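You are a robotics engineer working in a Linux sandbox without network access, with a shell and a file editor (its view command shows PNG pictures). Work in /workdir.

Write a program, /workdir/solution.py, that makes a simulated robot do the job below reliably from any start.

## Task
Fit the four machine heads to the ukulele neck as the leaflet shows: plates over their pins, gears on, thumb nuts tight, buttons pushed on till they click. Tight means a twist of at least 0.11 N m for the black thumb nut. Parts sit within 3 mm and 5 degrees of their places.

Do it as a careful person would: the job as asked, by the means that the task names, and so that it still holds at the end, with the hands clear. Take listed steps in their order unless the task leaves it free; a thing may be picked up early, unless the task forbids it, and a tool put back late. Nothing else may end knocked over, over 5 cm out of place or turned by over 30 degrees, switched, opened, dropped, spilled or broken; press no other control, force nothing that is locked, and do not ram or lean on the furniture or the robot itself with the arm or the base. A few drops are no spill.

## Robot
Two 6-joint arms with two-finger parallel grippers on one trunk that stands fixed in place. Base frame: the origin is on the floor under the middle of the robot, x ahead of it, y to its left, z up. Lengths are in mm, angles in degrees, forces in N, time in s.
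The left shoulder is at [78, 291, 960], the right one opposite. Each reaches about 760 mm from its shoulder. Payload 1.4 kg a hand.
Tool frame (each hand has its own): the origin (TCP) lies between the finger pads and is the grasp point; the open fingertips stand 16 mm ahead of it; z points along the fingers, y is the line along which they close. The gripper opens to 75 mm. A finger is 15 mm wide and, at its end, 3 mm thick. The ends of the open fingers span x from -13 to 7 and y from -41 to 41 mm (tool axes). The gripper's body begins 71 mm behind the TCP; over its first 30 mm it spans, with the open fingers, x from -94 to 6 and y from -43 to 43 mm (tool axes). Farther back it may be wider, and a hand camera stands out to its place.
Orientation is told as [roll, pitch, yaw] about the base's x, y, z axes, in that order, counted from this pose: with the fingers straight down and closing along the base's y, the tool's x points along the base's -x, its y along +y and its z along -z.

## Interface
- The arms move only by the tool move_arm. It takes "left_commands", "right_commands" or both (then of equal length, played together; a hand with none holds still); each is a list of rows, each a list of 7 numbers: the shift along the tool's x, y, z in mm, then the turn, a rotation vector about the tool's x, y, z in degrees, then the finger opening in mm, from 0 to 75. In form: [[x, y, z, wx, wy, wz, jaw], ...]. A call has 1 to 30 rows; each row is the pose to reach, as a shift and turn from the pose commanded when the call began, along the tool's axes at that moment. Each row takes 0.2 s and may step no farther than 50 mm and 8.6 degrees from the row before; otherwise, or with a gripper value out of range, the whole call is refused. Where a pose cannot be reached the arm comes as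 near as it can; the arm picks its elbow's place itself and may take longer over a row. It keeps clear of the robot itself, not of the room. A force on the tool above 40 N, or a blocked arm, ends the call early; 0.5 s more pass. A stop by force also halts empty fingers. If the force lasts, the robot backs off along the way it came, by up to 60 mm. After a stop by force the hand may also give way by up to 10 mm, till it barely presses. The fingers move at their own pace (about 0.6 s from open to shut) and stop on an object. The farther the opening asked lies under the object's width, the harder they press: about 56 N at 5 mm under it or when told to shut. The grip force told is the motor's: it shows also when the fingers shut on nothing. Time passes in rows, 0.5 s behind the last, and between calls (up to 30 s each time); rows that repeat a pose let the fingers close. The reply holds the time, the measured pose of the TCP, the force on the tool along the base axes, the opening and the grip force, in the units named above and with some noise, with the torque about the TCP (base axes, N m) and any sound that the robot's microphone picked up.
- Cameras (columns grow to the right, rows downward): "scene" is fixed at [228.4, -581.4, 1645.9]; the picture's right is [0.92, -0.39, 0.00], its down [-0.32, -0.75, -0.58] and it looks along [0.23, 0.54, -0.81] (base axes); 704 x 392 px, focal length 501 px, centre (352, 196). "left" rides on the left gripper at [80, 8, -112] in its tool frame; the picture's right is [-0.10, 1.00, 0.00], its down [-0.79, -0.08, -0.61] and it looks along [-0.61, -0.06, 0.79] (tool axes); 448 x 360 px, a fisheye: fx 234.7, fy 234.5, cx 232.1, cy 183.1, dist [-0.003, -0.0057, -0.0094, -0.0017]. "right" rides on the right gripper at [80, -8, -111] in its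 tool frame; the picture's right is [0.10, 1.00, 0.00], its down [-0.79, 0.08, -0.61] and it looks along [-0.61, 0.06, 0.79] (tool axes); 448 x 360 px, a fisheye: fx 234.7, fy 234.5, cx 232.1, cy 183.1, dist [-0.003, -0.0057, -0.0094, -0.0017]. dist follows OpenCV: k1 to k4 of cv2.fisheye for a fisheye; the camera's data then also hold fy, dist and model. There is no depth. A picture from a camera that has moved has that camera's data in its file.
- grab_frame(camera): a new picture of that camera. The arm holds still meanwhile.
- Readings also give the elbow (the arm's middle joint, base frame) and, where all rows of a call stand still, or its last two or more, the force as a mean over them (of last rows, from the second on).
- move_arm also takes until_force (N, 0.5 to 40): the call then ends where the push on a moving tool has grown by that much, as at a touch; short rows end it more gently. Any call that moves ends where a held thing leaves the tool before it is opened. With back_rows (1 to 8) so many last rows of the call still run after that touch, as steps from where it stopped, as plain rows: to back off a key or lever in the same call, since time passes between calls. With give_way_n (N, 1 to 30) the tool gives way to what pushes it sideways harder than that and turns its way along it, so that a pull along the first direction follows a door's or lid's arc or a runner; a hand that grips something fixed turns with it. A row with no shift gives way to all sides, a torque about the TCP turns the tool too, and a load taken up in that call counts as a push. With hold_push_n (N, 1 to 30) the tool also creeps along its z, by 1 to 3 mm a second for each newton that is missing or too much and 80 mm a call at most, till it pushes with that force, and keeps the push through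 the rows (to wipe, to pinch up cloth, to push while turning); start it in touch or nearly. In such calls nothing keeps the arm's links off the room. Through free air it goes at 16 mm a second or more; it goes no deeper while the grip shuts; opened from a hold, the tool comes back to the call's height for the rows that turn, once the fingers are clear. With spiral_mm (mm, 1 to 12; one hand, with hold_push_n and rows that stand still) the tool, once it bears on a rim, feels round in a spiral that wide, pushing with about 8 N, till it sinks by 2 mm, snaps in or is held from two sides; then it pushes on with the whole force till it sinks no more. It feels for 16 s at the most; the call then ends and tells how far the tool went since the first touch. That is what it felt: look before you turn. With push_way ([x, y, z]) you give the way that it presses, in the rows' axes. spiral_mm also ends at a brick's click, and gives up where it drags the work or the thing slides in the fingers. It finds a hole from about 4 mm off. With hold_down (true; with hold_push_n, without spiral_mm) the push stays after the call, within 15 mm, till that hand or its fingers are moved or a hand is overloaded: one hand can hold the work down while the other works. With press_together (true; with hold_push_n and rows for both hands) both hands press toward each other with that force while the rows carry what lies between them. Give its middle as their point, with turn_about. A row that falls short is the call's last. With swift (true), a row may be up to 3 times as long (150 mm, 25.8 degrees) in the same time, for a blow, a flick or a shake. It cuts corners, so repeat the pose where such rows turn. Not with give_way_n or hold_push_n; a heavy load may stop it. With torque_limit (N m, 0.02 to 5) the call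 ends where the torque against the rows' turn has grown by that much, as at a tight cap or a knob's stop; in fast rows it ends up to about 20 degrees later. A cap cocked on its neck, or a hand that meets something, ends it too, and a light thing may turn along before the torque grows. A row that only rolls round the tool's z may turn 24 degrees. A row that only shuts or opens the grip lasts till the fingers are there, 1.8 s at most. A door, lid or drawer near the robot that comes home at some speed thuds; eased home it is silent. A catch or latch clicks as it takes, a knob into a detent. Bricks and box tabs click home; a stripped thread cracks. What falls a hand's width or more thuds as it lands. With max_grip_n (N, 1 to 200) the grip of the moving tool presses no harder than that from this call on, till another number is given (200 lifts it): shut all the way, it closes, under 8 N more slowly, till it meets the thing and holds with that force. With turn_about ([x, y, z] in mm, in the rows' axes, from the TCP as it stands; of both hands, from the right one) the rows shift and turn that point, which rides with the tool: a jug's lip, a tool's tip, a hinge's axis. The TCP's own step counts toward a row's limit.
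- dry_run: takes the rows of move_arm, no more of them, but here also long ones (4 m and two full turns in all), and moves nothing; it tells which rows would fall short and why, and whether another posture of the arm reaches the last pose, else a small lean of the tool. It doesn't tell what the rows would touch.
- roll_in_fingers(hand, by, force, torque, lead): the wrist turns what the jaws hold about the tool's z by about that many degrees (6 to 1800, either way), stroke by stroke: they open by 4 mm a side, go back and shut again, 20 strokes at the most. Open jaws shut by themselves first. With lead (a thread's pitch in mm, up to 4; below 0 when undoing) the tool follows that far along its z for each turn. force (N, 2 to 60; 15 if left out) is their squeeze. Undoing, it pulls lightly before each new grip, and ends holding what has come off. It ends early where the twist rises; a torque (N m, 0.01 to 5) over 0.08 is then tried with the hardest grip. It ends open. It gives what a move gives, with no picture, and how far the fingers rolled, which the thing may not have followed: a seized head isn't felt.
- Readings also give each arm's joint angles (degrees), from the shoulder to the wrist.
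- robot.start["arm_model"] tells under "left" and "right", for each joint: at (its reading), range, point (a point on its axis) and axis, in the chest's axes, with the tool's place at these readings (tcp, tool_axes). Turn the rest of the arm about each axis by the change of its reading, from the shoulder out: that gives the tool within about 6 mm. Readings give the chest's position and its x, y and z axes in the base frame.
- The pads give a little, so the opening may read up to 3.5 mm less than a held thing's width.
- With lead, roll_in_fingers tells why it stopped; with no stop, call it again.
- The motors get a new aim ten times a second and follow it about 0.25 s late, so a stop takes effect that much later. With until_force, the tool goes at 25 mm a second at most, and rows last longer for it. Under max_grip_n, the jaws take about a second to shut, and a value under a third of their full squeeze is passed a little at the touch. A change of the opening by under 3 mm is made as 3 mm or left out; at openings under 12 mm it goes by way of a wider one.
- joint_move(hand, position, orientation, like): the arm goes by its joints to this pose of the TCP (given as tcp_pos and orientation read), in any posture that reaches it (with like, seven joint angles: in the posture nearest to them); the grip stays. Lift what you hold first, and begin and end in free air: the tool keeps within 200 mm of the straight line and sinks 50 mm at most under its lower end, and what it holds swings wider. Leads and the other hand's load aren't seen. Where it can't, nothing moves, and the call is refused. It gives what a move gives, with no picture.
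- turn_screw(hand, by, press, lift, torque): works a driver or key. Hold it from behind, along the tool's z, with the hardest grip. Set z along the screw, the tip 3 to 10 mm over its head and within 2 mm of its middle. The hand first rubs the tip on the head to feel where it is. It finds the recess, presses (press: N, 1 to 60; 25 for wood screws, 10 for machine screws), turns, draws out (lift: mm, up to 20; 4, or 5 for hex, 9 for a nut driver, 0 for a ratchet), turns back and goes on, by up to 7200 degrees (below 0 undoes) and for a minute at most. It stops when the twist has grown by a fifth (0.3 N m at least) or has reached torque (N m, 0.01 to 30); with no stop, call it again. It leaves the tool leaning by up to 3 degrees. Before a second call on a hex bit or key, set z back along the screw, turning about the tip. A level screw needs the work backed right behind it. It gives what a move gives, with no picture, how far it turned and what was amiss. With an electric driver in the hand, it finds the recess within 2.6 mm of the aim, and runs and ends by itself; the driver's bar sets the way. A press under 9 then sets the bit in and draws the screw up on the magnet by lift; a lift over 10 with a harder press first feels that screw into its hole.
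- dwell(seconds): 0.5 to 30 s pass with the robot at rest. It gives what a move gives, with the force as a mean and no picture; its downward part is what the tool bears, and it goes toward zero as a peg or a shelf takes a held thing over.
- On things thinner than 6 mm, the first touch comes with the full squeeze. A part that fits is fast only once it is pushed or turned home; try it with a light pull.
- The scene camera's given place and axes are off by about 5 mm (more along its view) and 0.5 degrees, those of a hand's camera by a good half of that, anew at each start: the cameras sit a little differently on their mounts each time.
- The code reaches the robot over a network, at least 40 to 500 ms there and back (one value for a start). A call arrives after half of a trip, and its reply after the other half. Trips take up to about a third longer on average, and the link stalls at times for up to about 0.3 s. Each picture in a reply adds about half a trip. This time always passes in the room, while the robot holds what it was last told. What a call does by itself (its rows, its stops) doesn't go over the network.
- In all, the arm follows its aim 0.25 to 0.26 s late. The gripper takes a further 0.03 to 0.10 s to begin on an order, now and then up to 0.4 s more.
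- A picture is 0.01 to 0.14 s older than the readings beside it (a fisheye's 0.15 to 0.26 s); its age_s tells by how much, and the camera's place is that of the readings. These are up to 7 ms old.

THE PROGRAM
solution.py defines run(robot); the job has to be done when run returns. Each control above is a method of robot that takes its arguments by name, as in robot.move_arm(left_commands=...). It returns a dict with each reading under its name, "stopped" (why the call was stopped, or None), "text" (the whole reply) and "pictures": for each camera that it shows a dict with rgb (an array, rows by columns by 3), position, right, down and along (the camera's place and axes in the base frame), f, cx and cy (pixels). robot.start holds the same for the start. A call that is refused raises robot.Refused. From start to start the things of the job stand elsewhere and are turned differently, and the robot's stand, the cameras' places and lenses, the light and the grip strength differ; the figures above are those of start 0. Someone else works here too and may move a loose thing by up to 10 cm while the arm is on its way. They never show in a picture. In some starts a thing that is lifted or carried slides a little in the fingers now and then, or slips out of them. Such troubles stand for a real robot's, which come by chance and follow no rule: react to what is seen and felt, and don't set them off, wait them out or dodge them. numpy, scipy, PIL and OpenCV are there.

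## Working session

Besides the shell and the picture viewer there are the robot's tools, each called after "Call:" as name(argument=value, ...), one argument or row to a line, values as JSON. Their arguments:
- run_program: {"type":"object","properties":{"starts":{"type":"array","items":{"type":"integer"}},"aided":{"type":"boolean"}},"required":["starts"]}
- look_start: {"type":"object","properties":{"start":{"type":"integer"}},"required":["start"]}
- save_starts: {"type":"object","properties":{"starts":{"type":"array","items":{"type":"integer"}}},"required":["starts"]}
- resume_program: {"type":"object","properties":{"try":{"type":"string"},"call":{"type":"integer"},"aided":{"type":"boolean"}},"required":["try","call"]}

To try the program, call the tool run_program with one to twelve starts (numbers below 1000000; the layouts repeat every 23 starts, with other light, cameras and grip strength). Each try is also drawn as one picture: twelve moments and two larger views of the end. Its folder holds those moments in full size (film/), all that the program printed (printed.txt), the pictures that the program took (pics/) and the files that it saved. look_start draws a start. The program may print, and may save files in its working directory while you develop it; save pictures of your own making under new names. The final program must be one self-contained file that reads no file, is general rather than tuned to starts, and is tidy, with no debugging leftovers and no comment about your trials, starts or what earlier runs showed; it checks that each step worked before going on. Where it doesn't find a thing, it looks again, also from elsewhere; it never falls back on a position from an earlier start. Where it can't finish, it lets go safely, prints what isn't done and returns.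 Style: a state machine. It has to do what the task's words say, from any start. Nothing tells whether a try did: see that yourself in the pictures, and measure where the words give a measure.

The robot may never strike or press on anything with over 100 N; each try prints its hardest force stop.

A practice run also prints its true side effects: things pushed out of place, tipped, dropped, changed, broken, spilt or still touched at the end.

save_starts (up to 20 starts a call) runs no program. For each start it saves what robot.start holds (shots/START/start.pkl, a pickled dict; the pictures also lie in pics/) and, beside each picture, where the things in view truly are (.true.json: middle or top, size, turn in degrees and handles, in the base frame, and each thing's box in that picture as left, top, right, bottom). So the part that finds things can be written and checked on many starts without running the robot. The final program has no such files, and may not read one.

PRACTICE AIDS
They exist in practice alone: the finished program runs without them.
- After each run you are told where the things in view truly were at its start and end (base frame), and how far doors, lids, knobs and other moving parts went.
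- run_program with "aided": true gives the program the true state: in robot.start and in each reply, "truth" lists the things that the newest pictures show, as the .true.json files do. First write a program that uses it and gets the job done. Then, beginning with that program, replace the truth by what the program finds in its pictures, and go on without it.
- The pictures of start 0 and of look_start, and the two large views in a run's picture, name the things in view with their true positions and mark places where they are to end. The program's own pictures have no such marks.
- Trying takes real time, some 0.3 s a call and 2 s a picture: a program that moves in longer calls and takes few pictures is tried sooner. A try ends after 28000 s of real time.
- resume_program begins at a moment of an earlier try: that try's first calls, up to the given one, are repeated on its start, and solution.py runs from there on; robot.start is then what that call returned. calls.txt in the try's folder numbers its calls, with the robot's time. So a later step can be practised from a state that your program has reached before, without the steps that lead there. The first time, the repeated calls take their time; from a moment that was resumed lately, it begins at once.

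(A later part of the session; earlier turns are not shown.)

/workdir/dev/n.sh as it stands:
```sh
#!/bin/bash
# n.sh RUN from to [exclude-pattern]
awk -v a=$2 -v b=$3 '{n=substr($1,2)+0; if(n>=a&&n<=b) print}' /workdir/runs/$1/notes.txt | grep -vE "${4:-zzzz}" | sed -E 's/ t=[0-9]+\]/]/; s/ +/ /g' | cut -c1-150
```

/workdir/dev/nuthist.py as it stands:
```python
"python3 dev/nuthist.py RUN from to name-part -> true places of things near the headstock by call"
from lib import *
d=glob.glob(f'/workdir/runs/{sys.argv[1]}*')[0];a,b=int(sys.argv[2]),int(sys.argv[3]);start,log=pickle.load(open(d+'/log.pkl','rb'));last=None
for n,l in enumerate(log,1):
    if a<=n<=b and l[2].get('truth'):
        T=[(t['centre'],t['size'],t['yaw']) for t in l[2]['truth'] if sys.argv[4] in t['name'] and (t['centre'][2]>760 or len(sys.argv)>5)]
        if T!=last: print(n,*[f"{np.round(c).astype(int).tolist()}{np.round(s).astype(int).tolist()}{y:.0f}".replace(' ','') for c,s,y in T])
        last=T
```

View /workdir/out/m.png

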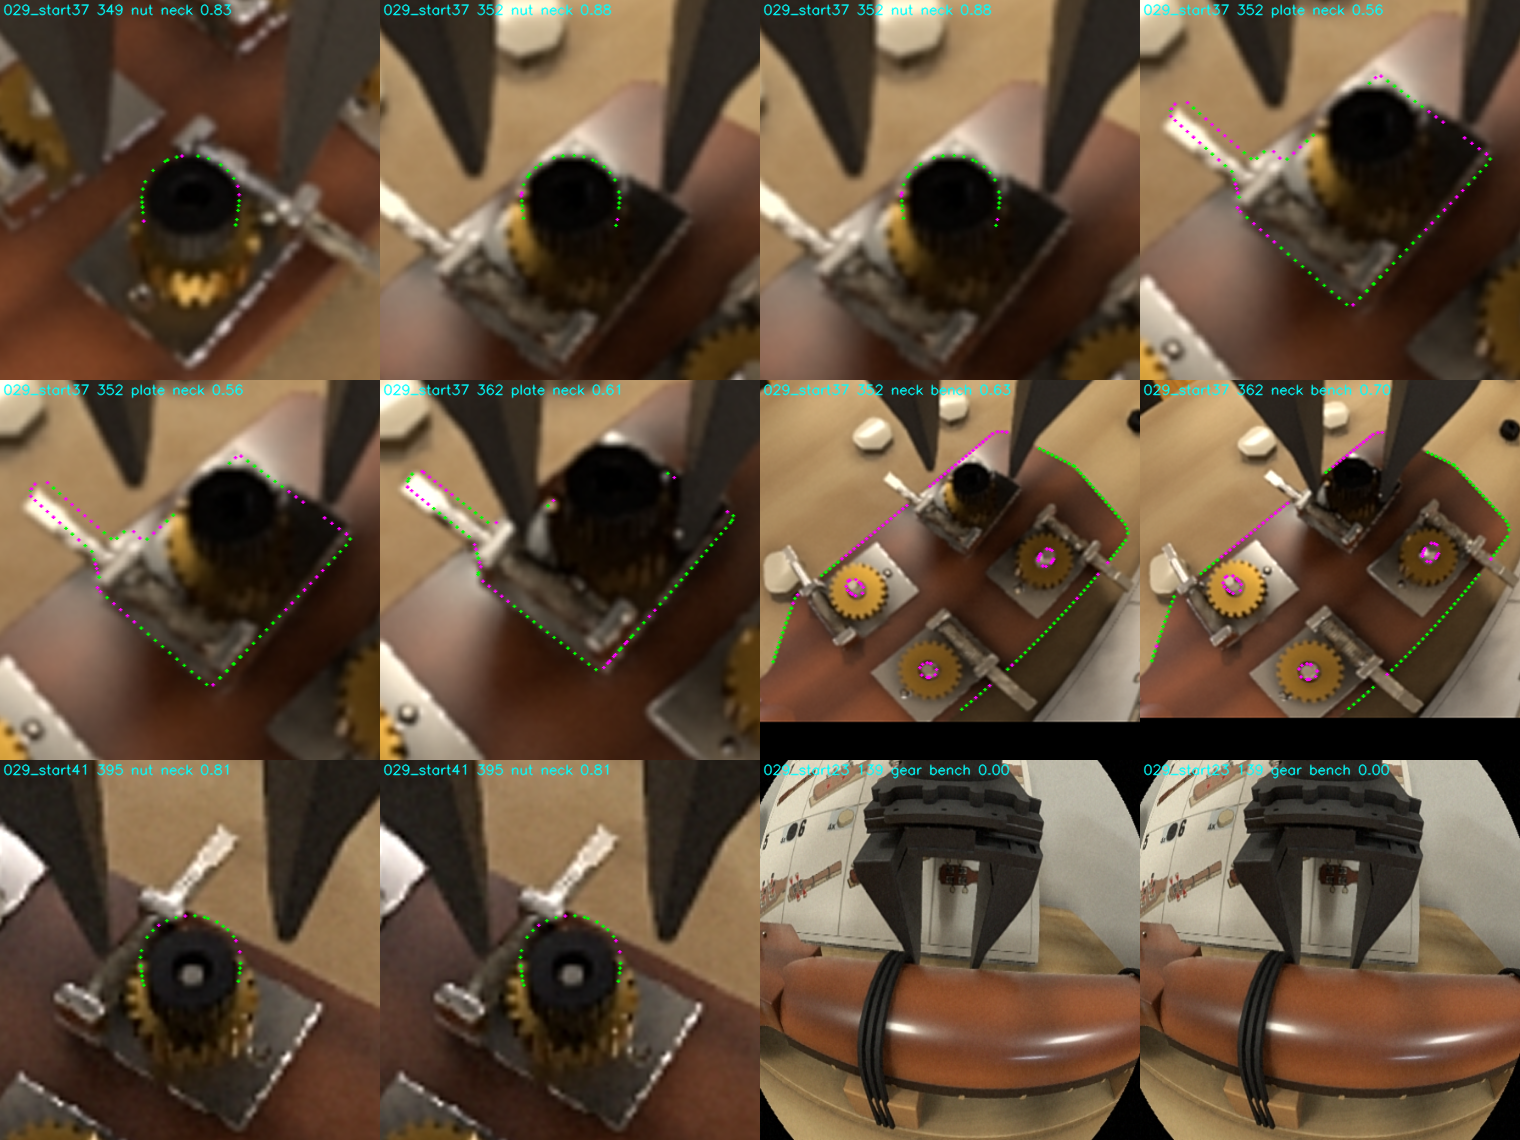

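```bash
cd /workdir && python3 dev/nuthist.py 029_start37 60 345 machine | sed -E 's/\[4[0-9],[0-9]+,5[0-9]\]/ /g' | awk '{for(i=2;i<=NF;i++) if($i~/^\[42[0-9],-29/) {k=$i" "$(i+1); if(k!=l) printf "%s %s | ",$1,k; l=k}}'; echo; bash dev/n.sh 029_start37 205 224 "see neck" | cut -c1-110; for f in runs/02[89]*/notes.txt; do awk '/STATE check/{c=1;s="";next} c&&/STATE/{if(n>1||s!~/A/)printf "%s:%s ",$1,s; c=0;n=0} c&&/see (plate|gear|nut|button)/{n++;s=s substr($4,1,1) ($4~/\*/?"*":"") $7 ","} c&&/AFTER/{s=s "A,"}' $f; echo; done
```

```text
71 [425,-295,830] -136 | 73 [425,-295,818] -136 | 75 [425,-295,808] -136 | 76 [426,-295,802] -136 | 77 [426,-294,797] -136 | 78 [426,-295,797] -136 | 219 [426,-295,796] -136 | 220 [426,-295,797] -135 | 221 [426,-295,797] -136 | 254 [425,-297,799] -127 | 
[205] see gear ok sup 0.92 n 59 sur 1.0 [-1.91 0.4 0.5 0.09 0. 0.01]
[205] confirm gear 0.98 0.76 [-0.3 -0.05 0. 0. 0. 0. ] True
[205] STATE pick
[207] see gear ok sup 0.89 n 65 sur 0.6 [-0.07 0.06 0.39 0.07 -0.02 -0.01]
[208] touch -0.64
[209] pick off [ 0.26 -0.25 -0.1 0.17 0.19 -0. ]
[210] gap 22.2 58.8
[212] see gear ok sup 0.77 n 52 sur 0.6 [ 0.33 -0.08 0.17 0.06 0.04 0. ]
[212] STATE bring
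[214] see gear ok sup 0.79 n 52 sur 1.0 [ 0.15 0.09 0.01 -0.06 0.12 -0.01]
[214] line up [ 0.72 0.19 12.98 -0.12 -0.07 0.09]
[216] see gear ok sup 0.94 n 52 sur 0.4 [ 0.07 0.03 -0.04 -0. 0.03 -0.01]
[216] line up [-0.01 -0.12 0.46 0.03 0.07 0.07]
[216] STATE put_on
[217] lower 11 0 [ 0.15 -0.26 11.34 -0.05 -0.12 -0.05] [ 0.9 -0.4 0.9]
[218] lower 4.6 0 [ 0.45 -0.13 4.34 0.05 -0.12 0.06] [0.1 0.9 0.2]
[219] lower 0 3 [ 0.44 0.39 -0.82 0.04 -0.25 0.16] [0. 0.1 1.1]
[219] STATE release
[221] STATE check
[222] see gear ok sup 0.89 n 53 sur 1.0 [ 0.11 0.4 0.11 -0.23 -0.01 0.01]
[222] AFTER gear [ 0.07 0.3 0.05 -0.2 -0. 0. ]
[222] STATE choose
[222] STATE approach
[222] PLAN gear 1 [ 521.51 -136.84 747.58] right 0.0 10.0 True 4.6 2.3 [ 383.8 -351.6 795.38] 29.12
[242:g*0.81,A,g*0.74,A, [497:n*0.95,A,n*0.85,A, [623:n*0.50,A,n*0.75,A, [801:b*1.00,A,b*1.00,A, [812:b*1.00,A,b*0.98,A, [823:b*1.00,A,b*1.00,A, [834:b*1.00,A,b*1.00,A, [845:b*1.00,A,b*1.00,A, [856:b*1.00,A,b*1.00,A, [867:b*0.97,A,b*1.00,A, [878:b*1.00,A,b*0.98,A, 
[208:g*0.88,A,g0.76,A, 
[730:b*0.98,A,b*1.00,A, 
[773:b*1.00,A,b*1.00,A, [809:b*1.00,A,b*1.00,A, 

[551:n*0.62,A,n0.08,n0.52,A, [576:n0.00,n0.11,n0.00,n0.00, 

[472:n*0.52,A,n0.04,n0.00,n0.20, [488:n*0.80,A,n*0.61,A, [498:n*0.62,A,n*0.85,A, [522:n0.00,n0.22,n0.08,n*0.62,A, [551:n*1.00,A,n0.38,n0.00,n0.37, [571:n*0.88,A,n*0.72,n0.04,n*0.74,A, 
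```

```bash
cd /workdir && wc -l dev/src/*.py
```

```text
    18 dev/src/00_head.py
    91 dev/src/10_geometry.py
   153 dev/src/20_shapes.py
    69 dev/src/30_kinematics.py
   174 dev/src/40_estimate.py
   231 dev/src/50_vision.py
   142 dev/src/60_arm.py
   144 dev/src/65_room.py
   218 dev/src/70_shop.py
   103 dev/src/73_parts.py
   153 dev/src/75_survey.py
   159 dev/src/80_grasp.py
   147 dev/src/82_slide.py
   230 dev/src/85_skills.py
    78 dev/src/86_stock.py
   167 dev/src/87_nut.py
   112 dev/src/88_button.py
   323 dev/src/90_machine.py
  2712 total
```

```bash
cd /workdir && cat dev/src/00_head.py dev/src/10_geometry.py dev/src/20_shapes.py
```

```text
"""Fit four machine heads to a ukulele neck: plates, gears, thumb nuts, buttons.

The hand cameras measure the outlines of the neck and the parts. One Kalman filter turns these
measurements into the places of the things and the errors of both arms. A state machine then takes
one part after the other through finding, picking, bringing, fitting and checking.

Lengths are in mm, angles in degrees, forces in N. Poses are 4 x 4 matrices.
"""
import functools
import itertools
from dataclasses import dataclass

import cv2
import numpy as np
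from scipy.spatial import ConvexHull
from scipy.spatial.transform import Rotation

SIDES = ("left", "right")


# ------------------------------------------------------------------------------------ geometry

def frame(shift=(0, 0, 0), turn=(0, 0, 0)):
    """Poses from shifts and rotation vectors."""
    shift, turn = np.broadcast_arrays(np.asarray(shift, float), np.asarray(turn, float))
    pose = np.zeros(shift.shape[:-1] + (4, 4))
    matrices = Rotation.from_rotvec(np.radians(turn).reshape(-1, 3)).as_matrix()
    pose[..., :3, :3] = matrices.reshape(shift.shape + (3,))
    pose[..., :3, 3] = shift
    pose[..., 3, 3] = 1
    return pose


def spin(axis, angle):
    """Turns about the x, y or z axis (0, 1, 2)."""
    angle = np.radians(angle)
    pose = np.zeros(np.shape(angle) + (4, 4)) + np.eye(4)
    i, j = (axis + 1) % 3, (axis + 2) % 3
    pose[..., i, i] = pose[..., j, j] = np.cos(angle)
    pose[..., j, i], pose[..., i, j] = np.sin(angle), -np.sin(angle)
    return pose


def twisted(twist):
    return frame(twist[..., :3], twist[..., 3:])


def twist_of(pose):
    turn = Rotation.from_matrix(pose[..., :3, :3].reshape(-1, 3, 3)).as_rotvec(degrees=True)
    return np.concatenate([pose[..., :3, 3], turn.reshape(pose.shape[:-2] + (3,))], -1)


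def inverse(pose):
    return np.linalg.inv(pose)


def carry(pose, points):
    """Points of a frame, told in the frame around it."""
    points = np.asarray(points, float)
    if points.ndim == 1:
        return pose[..., :3, :3] @ points + pose[..., :3, 3]
    return points @ np.swapaxes(pose[..., :3, :3], -1, -2) + pose[..., None, :3, 3]


def flat(x, y, z=0.0, yaw=0.0):
    return frame((x, y, z), (0, 0, yaw))


def yaw_of(pose):
    return np.degrees(np.arctan2(pose[..., 1, 0] - pose[..., 0, 1], pose[..., 0, 0] + pose[..., 1, 1]))


def lean_of(pose):
    return np.degrees(np.arccos(np.clip(pose[..., 2, 2], -1, 1)))


def bearing(way):
    return np.degrees(np.arctan2(way[..., 1], way[..., 0]))


def raised(pose, height):
    return frame((0, 0, height)) @ pose


def leaned(pose, point, ahead, behind, angle):
    """The pose turned about a point of it, so that what lies one way from there lags in going ahead."""
    pivot = frame(carry(pose, point))
    return pivot @ frame(turn=np.multiply.outer(angle, unit(np.cross(ahead, behind)))) @ inverse(pivot) @ pose


def wrap(angle):
    return (angle + 180) % 360 - 180


def unit(vectors):
    return vectors / (np.linalg.norm(vectors, axis=-1, keepdims=True) + 1e-12)


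def ramp(value, low, high):
    return np.clip((value - low) / (high - low), 0, 1)


def grid(*axes):
    return np.stack(np.meshgrid(*axes, indexing="ij"), -1).reshape(-1, len(axes)).astype(float)


def span(reach, step):
    count = int(np.ceil(reach / step))
    return np.arange(-count, count + 1) * step


# -------------------------------------------------------------------------------------- shapes

class Solid:
    """A convex lump. Its material says what its outline looks like; None only hides things."""

    def __init__(self, corners, material):
        hull = ConvexHull(corners)
        self.corners, self.material, self.planes = corners, material, hull.equations
        self.middle = corners.mean(0)
        face, k = np.nonzero(hull.neighbors > np.arange(len(hull.simplices))[:, None])
        self.faces = face, hull.neighbors[face, k]
        self.starts = corners[hull.simplices[face, (k + 1) % 3]]
        self.runs = corners[hull.simplices[face, (k + 2) % 3]] - self.starts

    def outline(self, eye, step):
        """Points on the outline as the eye sees it, and their outward normals."""
        facing = self.planes @ np.append(eye, 1) > 0
        rim = facing[self.faces[0]] != facing[self.faces[1]]
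        starts, runs = self.starts[rim], self.runs[rim]
        lengths = np.linalg.norm(runs, axis=1)
        ends = np.cumsum(lengths)
        along = np.arange(step / 2, lengths.sum(), step)
        edge = np.searchsorted(ends, along)
        points = starts[edge] + runs[edge] * (1 - (ends[edge] - along) / lengths[edge])[:, None]
        normals = unit(np.cross(runs[edge], points - eye))
        return points, normals * np.sign(((points - self.middle) * normals).sum(1))[:, None]

    def entry(self, eye, points, margin=0.0):
        """Where the rays to the points enter, as a share of the way; infinite if they miss."""
        rates = (points - eye) @ self.planes[:, :3].T
        shares = (margin - self.planes @ np.append(eye, 1)) / np.where(rates == 0, 1e-9, rates)
        first = np.where(rates < 0, shares, -9).max(1)
        last = np.where(rates >= 0, shares, 9).min(1)
        return np.where((first < last) & (last > 0), first, np.inf)


class Shape:
    """Solids, with round holes (x, y, radius) through the first, and bulk that has no clear edges."""

    def __init__(self, solids, holes=(), bulk=()):
        self.solids, self.holes, self.body = solids, holes, [*solids, *bulk]
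        self.corners = np.vstack([solid.corners for solid in self.body])
        self.middle = (self.corners.min(0) + self.corners.max(0)) / 2
        self.radius = np.linalg.norm(self.corners - self.middle, axis=1).max()

    def outline(self, eye, step):
        pieces = [(solid, *solid.outline(eye, step)) for solid in self.solids if solid.material]
        for x, y, radius in self.holes:
            ring, levels = circle(1, int(7 * radius / step) + 4), self.solids[0].corners[:, 2]
            rim = np.where(ring @ (eye[:2] - (x, y)) < 0, levels.min(), levels.max())
            pieces.append((self.solids[0], np.c_[(x, y) + radius * ring, rim], np.c_[-ring, np.zeros(len(ring))]))
        kept = []
        for solid, points, normals in pieces:
            clear = np.ones(len(points), bool)
            for other in self.solids:
                if other is not solid:
                    limit = np.inf if other.material in (solid.material, None) else 1
                    clear &= other.entry(eye, points + 0.6 * normals, 0.45) >= limit
            kept.append((points[clear], normals[clear], np.full(clear.sum(), solid.material, "U8")))
        return [np.concatenate(column) for column in zip(*kept)]

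    def hides(self, eye, points, margin):
        rays = unit(points - eye)
        near = np.linalg.norm(np.cross(rays, self.middle - eye), axis=1) < self.radius + margin
        hidden = np.zeros(len(points), bool)
        if near.any():
            for solid in self.body:
                hidden[near] |= solid.entry(eye, points[near], margin) < 1
        return hidden


def circle(radius, count=24):
    angles = np.arange(count) * 2 * np.pi / count
    return radius * np.c_[np.cos(angles), np.sin(angles)]


def prism(outline, low, high):
    return np.vstack([np.c_[outline, np.full(len(outline), z)] for z in (low, high)])


def box(xs, ys, zs):
    return grid(xs, ys, zs)


def lathe(profile, x=0.0, y=0.0):
    return np.vstack([np.c_[circle(radius) + (x, y), np.full(24, z)] for radius, z in profile])


def rod(radius, x0, x1, y, z):
    return lathe([(radius, x0), (radius, x1)], y, z)[:, [2, 0, 1]]


def mirrored(half):
    return np.array(half + [(x, -y) for x, y in half], float)


# The neck's frame lies on the headstock between the posts, with y toward the head's end. A part's
# frame lies on its underside. The seats are the plates' frames on the neck, in the leaflet's order.
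NECK_HEIGHT = 49.8
SEATS = [flat(-23, 34), flat(-23, -34), flat(23, 34, 0, 180), flat(23, -34, 0, 180)]
TIP = np.array([1.2, 0, 16.3])
TOES = np.array([[6.7, 0, 17.6], [-4, 0, 17.6]])
SHUT_TOES = np.array([(x, y, 17.6) for x in (6.7, -4) for y in (-2.5, 2.5)])
POST_HEIGHT = 17.8
SHOULDER = 10.1
PIN_Y = 15.7
PLATE_THICKNESS = 2.0
SHAFT_Y, SHAFT_Z, SHAFT_END = -16.8, 6.4, -39.5
HEADSTOCK = mirrored([(90, 0), (80.5, 42.5), (76, 46.5), (-61.5, 43.6), (-93.5, 22.6), (-110, 21)])[:, ::-1]
HEADSTOCK_SIDES = ConvexHull(HEADSTOCK[HEADSTOCK[:, 1] > -100]).equations
BUTTON = mirrored([(13.5, 6.1), (1.8, 13.4), (-1, 13.5), (-8, 12.4), (-11.2, 10.3), (-13, 7), (-13.5, 3)])

NECK = Shape(
    [Solid(prism(HEADSTOCK[HEADSTOCK[:, 1] > -100], -15.7, -1.2), "wood"),
     Solid(box((-23, 23), (-380, -92), (-23, 1)), None)]
    + [Solid(lathe([(3, 10.1), (3, 16.3), (2.2, POST_HEIGHT)], *seat[:2, 3]), "post") for seat in SEATS])
SHEET = carry(spin(1, 30), box((0, 3), (-210, 210), (0, 297)))
LEAFLET = Shape([Solid(SHEET, "paper")], bulk=[Solid(np.vstack([SHEET, box([190], (-210, 210), (0, 3))]), None)])
PLATFORM = Shape([Solid(box((-65, 165), (-412, 412), (850, 897)), None)])
SHAPES = {
    "plate": Shape(
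        [Solid(box((-15.7, 15.7), (-22.7, 20.8), (0, PLATE_THICKNESS)), "steel"),
         Solid(box((-15.7, -12.7), (-21.6, -12), (0, 12.3)), "steel"),
         Solid(box((12.7, 15.7), (-21.6, -12), (0, 12.3)), "steel"),
         Solid(rod(4, -12.7, 12.7, SHAFT_Y, SHAFT_Z), "steel"),
         Solid(rod(2.3, SHAFT_END, -15.7, SHAFT_Y, SHAFT_Z), "steel")],
        [(0, 0, 4.8), (0, PIN_Y, 2)]),
    "gear": Shape([Solid(lathe([(12.2, 0), (12.2, 8)]), "brass")]),
    "nut": Shape([Solid(lathe([(9.1, 0), (9.1, 10)]), "black")]),
    "button": Shape([Solid(prism(BUTTON, 8.7, 8.9), "ivory")], bulk=[Solid(prism(BUTTON, 0, 8.9), None)]),
}
# Flanks mirror what is round them. Close up, a gear is told by its top, a lifted button by its
# silhouette, and a nut on its post by its upper half.
LYING_SHAPES = {"gear": Shape([Solid(lathe([(12, 7.9), (12, 8)]), "face")], [(0, 0, 4.2)])}
LIFTED_SHAPES = {**LYING_SHAPES, "button": Shape([Solid(prism(BUTTON, 0, 8.9), "gloss")])}
SEATED_SHAPES = {**LIFTED_SHAPES, "nut": Shape([Solid(lathe([(9.1, 4), (9.1, 10)]), "black"), Solid(lathe([(9, 0), (9, 4)]), None)])}
TIPPED_SHAPES = {"gear": Shape([Solid(rod(12.2, -4, 4, 0, 12.2), "brass")]), "nut": Shape([Solid(rod(9.1, -5, 5, 0, 9.1), "black")])}
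TALL_CAP = Shape([Solid(lathe([(9.1, 0), (9.1, 17)]), "black")])


@functools.cache
def finger_shape(gap):
    """Both fingers in the tool's frame, from sections of (z, back x, thickness)."""
    pieces = [([(16.3, -4, 3), (7, -13.5, 4.5), (-10, -25.4, 7.35)], "finger"),
              ([(-10, -25.4, 7.35), (-35, -62, 17)], None), ([(-35, -62, 17), (-55, -94, 24), (-75, -94, 30)], None)]
    solids = []
    for way, (sections, material) in itertools.product((-1, 1), pieces):
        corners = [(x, way * (gap / 2 + y), z) for z, back, thickness in sections
                   for x, y in ((6.7, 0), (6.7, thickness), (back, 0), (back, thickness / 2))]
        solids.append(Solid(np.array(corners), material))
    return Shape(solids)
```

```bash
cd /workdir && cat dev/src/30_kinematics.py dev/src/40_estimate.py
```

```text
# ---------------------------------------------------------------------------------- kinematics

JOINTS = [0, 1, 3, 4, 5, 6]


class Linkage:
    """One arm's kinematics as its motors see it, for any number of postures at once."""

    def __init__(self, start, side):
        model = start["arm_model"][side]
        at, axes = np.array(model["at"])[JOINTS], np.array(model["axis"])[JOINTS]
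        base, shoulder, elbow, wrist, bend, _ = np.array(model["point"])[JOINTS]
        centre = bend + axes[4] * ((wrist - bend) @ axes[4])
        self.limits = np.array(model["range"], float)[JOINTS]
        self.limits[0] = np.sort(self.limits[0] * np.sign(axes[0, 2]))
        self.foot = np.array([*base[:2], shoulder[2] + start["chest position"][2]])
        self.offset = np.linalg.norm((shoulder - base)[:2])
        self.upper, self.fore = np.linalg.norm(elbow - shoulder), np.linalg.norm(wrist - elbow)
        self.crook = np.degrees(np.arccos((wrist - elbow)[2] / self.fore)) - at[1] - at[2]
        self.limits[2, 0] = 8 - self.crook
        self.drop = np.linalg.norm(centre - wrist)
        self.tool = np.array(model["tool_axes"]) @ (model["tcp"] - centre)

    def links(self, q):
        """The frames at the elbow, the wrist and the TCP."""
        q = np.moveaxis(np.asarray(q, float), -1, 0)
        elbow = frame(self.foot) @ spin(2, q[0]) @ flat(self.offset, 0) @ spin(1, q[1]) @ flat(0, 0, self.upper)
        wrist = elbow @ spin(1, q[2] + self.crook) @ flat(0, 0, self.fore) @ spin(1, q[3] - self.crook)
        return elbow, wrist, wrist @ flat(0, 0, self.drop) @ spin(0, q[4] - 90) @ spin(2, q[5]) @ frame(self.tool)

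    def pose(self, q):
        return self.links(q)[-1]

    def joints(self, pose):
        """The posture for a pose; out of reach, the elbow's angle falls below its straight value."""
        centre = carry(pose, -self.tool) - self.foot
        swing = bearing(centre)
        local = spin(2, -swing) @ pose
        pitch = np.arctan2(local[..., 0, 2], local[..., 2, 2]) % (2 * np.pi)
        bend = -np.degrees(np.arcsin(np.clip(local[..., 1, 2], -1, 1)))
        roll = np.degrees(np.arctan2(local[..., 1, 0], local[..., 1, 1]))
        out = np.hypot(centre[..., 0], centre[..., 1]) - self.offset - self.drop * np.sin(pitch)
        up = centre[..., 2] - self.drop * np.cos(pitch)
        cosine = (out ** 2 + up ** 2 - self.upper ** 2 - self.fore ** 2) / (2 * self.upper * self.fore)
        knee = np.arccos(np.clip(cosine, -1, 1))
        lift = np.arctan2(out, up) - np.arctan2(self.fore * np.sin(knee), self.upper + self.fore * np.cos(knee))
        lift, knee = np.degrees(lift), np.degrees(knee) - self.crook - 100 * np.maximum(cosine - 1, 0)
        return np.stack([swing, lift, knee, np.degrees(pitch) - lift - knee, bend + 90, roll], -1)

    def spare(self, q):
        """How many degrees lie between a posture and the nearest end of a joint's use."""
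        return np.minimum(q - self.limits[:, 0], self.limits[:, 1] - q).min(-1)

    def jacobian(self, q, point=(0, 0, 0)):
        """Motion of a point of the tool (mm) and turn (degrees) in base axes, per degree of each joint."""
        poses = self.pose(q + np.vstack([np.zeros(6), 0.01 * np.eye(6)])) @ frame(point)
        moves = twist_of(inverse(poses[0]) @ poses[1:]) / 0.01
        return np.vstack([poses[0, :3, :3] @ moves[:, :3].T, poses[0, :3, :3] @ moves[:, 3:].T])

    def leverage(self, q):
        """How far the hand's weight hangs out from each joint, in units of 300 mm."""
        elbow, wrist, tool = self.links(q)
        weight = carry(tool, (-self.tool[0], 0, -110))
        out = np.stack([np.cos(np.radians(q[..., 0])), np.sin(np.radians(q[..., 0])), 0 * q[..., 0]], -1)
        levers = [((weight - origin) * out).sum(-1) for origin in (self.foot, elbow[..., :3, 3], wrist[..., :3, 3])]
        sideways = -100 * np.sin(np.radians(q[..., 4] - 90))
        return np.stack([0 * sideways, *levers, sideways, 0 * sideways], -1) / 300


# ---------------------------------------------------------------------------------- estimation

class Filter:
    """A Kalman filter over named blocks. A pose is any function of a batch of states."""

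    def __init__(self):
        self.mean, self.cov, self.blocks = np.zeros(0), np.zeros((0, 0)), {}

    def reset(self, name, sigma):
        """Give a block, new or old, the mean zero and its own doubt."""
        if name not in self.blocks:
            self.blocks[name] = slice(len(self.mean), len(self.mean) + len(sigma))
            self.mean, self.cov = np.pad(self.mean, (0, len(sigma))), np.pad(self.cov, (0, len(sigma)))
        self.fade(name, np.zeros(len(sigma)), sigma)

    def fade(self, name, keep, sigma):
        block = self.blocks[name]
        self.mean[block] *= keep
        self.cov[block] *= keep[:, None]
        self.cov[:, block] *= keep
        self.loosen(name, np.sqrt(1 - keep ** 2) * sigma)

    def loosen(self, name, sigma):
        block = self.blocks[name]
        self.cov[block, block] += np.diag(np.square(sigma))

    def tie(self, name, slope):
        """Replace a block by a linear function of the state's error."""
        block = self.blocks[name]
        change = np.eye(len(self.mean))
        change[block] = slope
        self.cov = change @ self.cov @ change.T
        self.mean[block] = 0

    def linearise(self, function, state=None):
        """A pose and the slope of its own twist over the state."""
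        state = self.mean if state is None else state
        poses = function(state + np.vstack([0 * state, 1e-3 * np.eye(len(state))]))
        return poses[0], twist_of(inverse(poses[0]) @ poses[1:]).T / 1e-3

    def update(self, function, seen, information, pull):
        """Take in a cost of t'(information)t + 2 pull't on the twist t from the seen pose."""
        state = self.mean
        for _ in range(3):
            pose, slope = self.linearise(function, state)
            off = twist_of(inverse(seen) @ pose) + slope @ (self.mean - state)
            cross = self.cov @ slope.T
            gain = cross @ inverse(np.eye(6) + information @ slope @ cross)
            state = self.mean - gain @ (information @ off + pull)
        cov = self.cov - gain @ information @ cross.T
        self.mean, self.cov = state, (cov + cov.T) / 2


class Thing:
    """Something whose pose is estimated in the frame of its parent: the bench, the neck or a hand."""

    def __init__(self, belief, kind, shape, parent, local, sigma):
        self.belief, self.kind, self.shape = belief, kind, shape
        self.trust, self.is_shy, self.balks = 1.0, False, 0
        self.put(parent, local, sigma)

    def put(self, parent, local, sigma):
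        self.parent, self.local = parent, local
        self.belief.reset(self, sigma)

    def hand_over(self, parent):
        local, slope = self.belief.linearise(lambda x: inverse(parent.poses(x)) @ self.poses(x))
        self.parent, self.local = parent, local
        self.belief.tie(self, slope)

    def poses(self, x):
        own = self.local @ twisted(x[..., self.belief.blocks[self]])
        return own if self.parent is None else self.parent.poses(x) @ own

    @property
    def pose(self):
        return self.poses(self.belief.mean)

    @property
    def middle(self):
        return carry(self.pose, self.shape.middle)

    @property
    def is_tipped(self):
        return self.shape in TIPPED_SHAPES.values()

    def seen_from(self, other):
        return inverse(other.pose) @ self.pose


class ArmModel:
    """Where a hand and its camera truly are, given the motors' readings."""

    DOUBTS = {
        "zero": [1.5, 2, 2, 2.5, 2.5, 2.5],
        "gain": [0.3, 0.3, 0.3, 0.3, 0.3, 0.3],
        "sag": [0, 0.6, 0.6, 1, 1, 0],
        "foot": [3, 3, 3, 0.3, 0.3, 0.3],
        "wrist": [3, 3, 3, 1, 1, 1],
        "camera": [2.5, 2.5, 2.5, 0.4, 0.4, 0.4],
        "drift": [0.08, 0.1, 0.1, 0.15, 0.15, 0.15],
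        "play": [0.08, 0.03, 0.03, 0.06, 0.08, 0.12],
    }
    MIDDLE = np.array([0, 45, 80, 45, 90, 0])
    BENDING = 0.055

    def __init__(self, belief, start, side):
        self.belief, self.side = belief, side
        self.linkage = Linkage(start, side)
        self.read = read_pose(start, side)
        self.q, self.lag = self.linkage.joints(self.read), np.zeros(6)
        self.mount = inverse(self.read) @ camera_pose(start["pictures"][side])
        self.forget()

    def forget(self):
        for name, sigma in self.DOUBTS.items():
            self.belief.reset((self.side, name), np.array(sigma))

    def note(self, reply, aim):
        """Take new readings. Links bend under a load; errors that no formula holds fade as the joints move."""
        self.read = read_pose(reply, self.side)
        q = self.linkage.joints(self.read)
        self.lag = self.linkage.joints(aim) - q
        q = q - self.BENDING * (self.lag - np.clip(self.lag, -0.4, 0.4))
        moved = np.abs(q - self.q)
        self.q = q
        self.belief.fade((self.side, "drift"), np.full(6, np.exp(-moved.max() / 40)), self.DOUBTS["drift"])
        self.belief.fade((self.side, "play"), np.exp(-(moved / 0.25) ** 2), self.DOUBTS["play"])

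    def block(self, x, name):
        return x[..., self.belief.blocks[self.side, name]]

    def true_poses(self, x, q):
        error = (self.block(x, "zero") + self.block(x, "drift") + self.block(x, "play")
                 + self.block(x, "gain") * (q - self.MIDDLE) / 60 + self.block(x, "sag") * self.linkage.leverage(q))
        foot = frame(self.linkage.foot)
        return (foot @ twisted(self.block(x, "foot")) @ inverse(foot)
                @ self.linkage.pose(q + error) @ twisted(self.block(x, "wrist")))

    def poses(self, x):
        return self.true_poses(x, self.q)

    def camera_poses(self, x, q):
        return self.true_poses(x, q) @ self.mount @ twisted(self.block(x, "camera"))

    @property
    def pose(self):
        return self.poses(self.belief.mean)

    def pose_at(self, q):
        return self.true_poses(self.belief.mean, q)

    def joints_for(self, pose):
        """The readings at which the hand truly has this pose."""
        q = self.linkage.joints(pose @ inverse(self.pose) @ self.read)
        for _ in range(4):
            q = self.linkage.joints(pose @ inverse(self.pose_at(q)) @ self.linkage.pose(q))
        return q


def read_pose(reply, side):
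    pose = np.eye(4)
    pose[:3, :3] = Rotation.from_euler("xyz", reply[side + "_orientation"], degrees=True).as_matrix()
    pose[:3, 3] = reply[side + "_tcp_pos"]
    return pose @ spin(1, 180)


def camera_pose(data):
    pose = np.eye(4)
    pose[:3, :3] = Rotation.from_matrix(np.array([data["right"], data["down"], data["along"]]).T).as_matrix()
    pose[:3, 3] = data["position"]
    return pose
```

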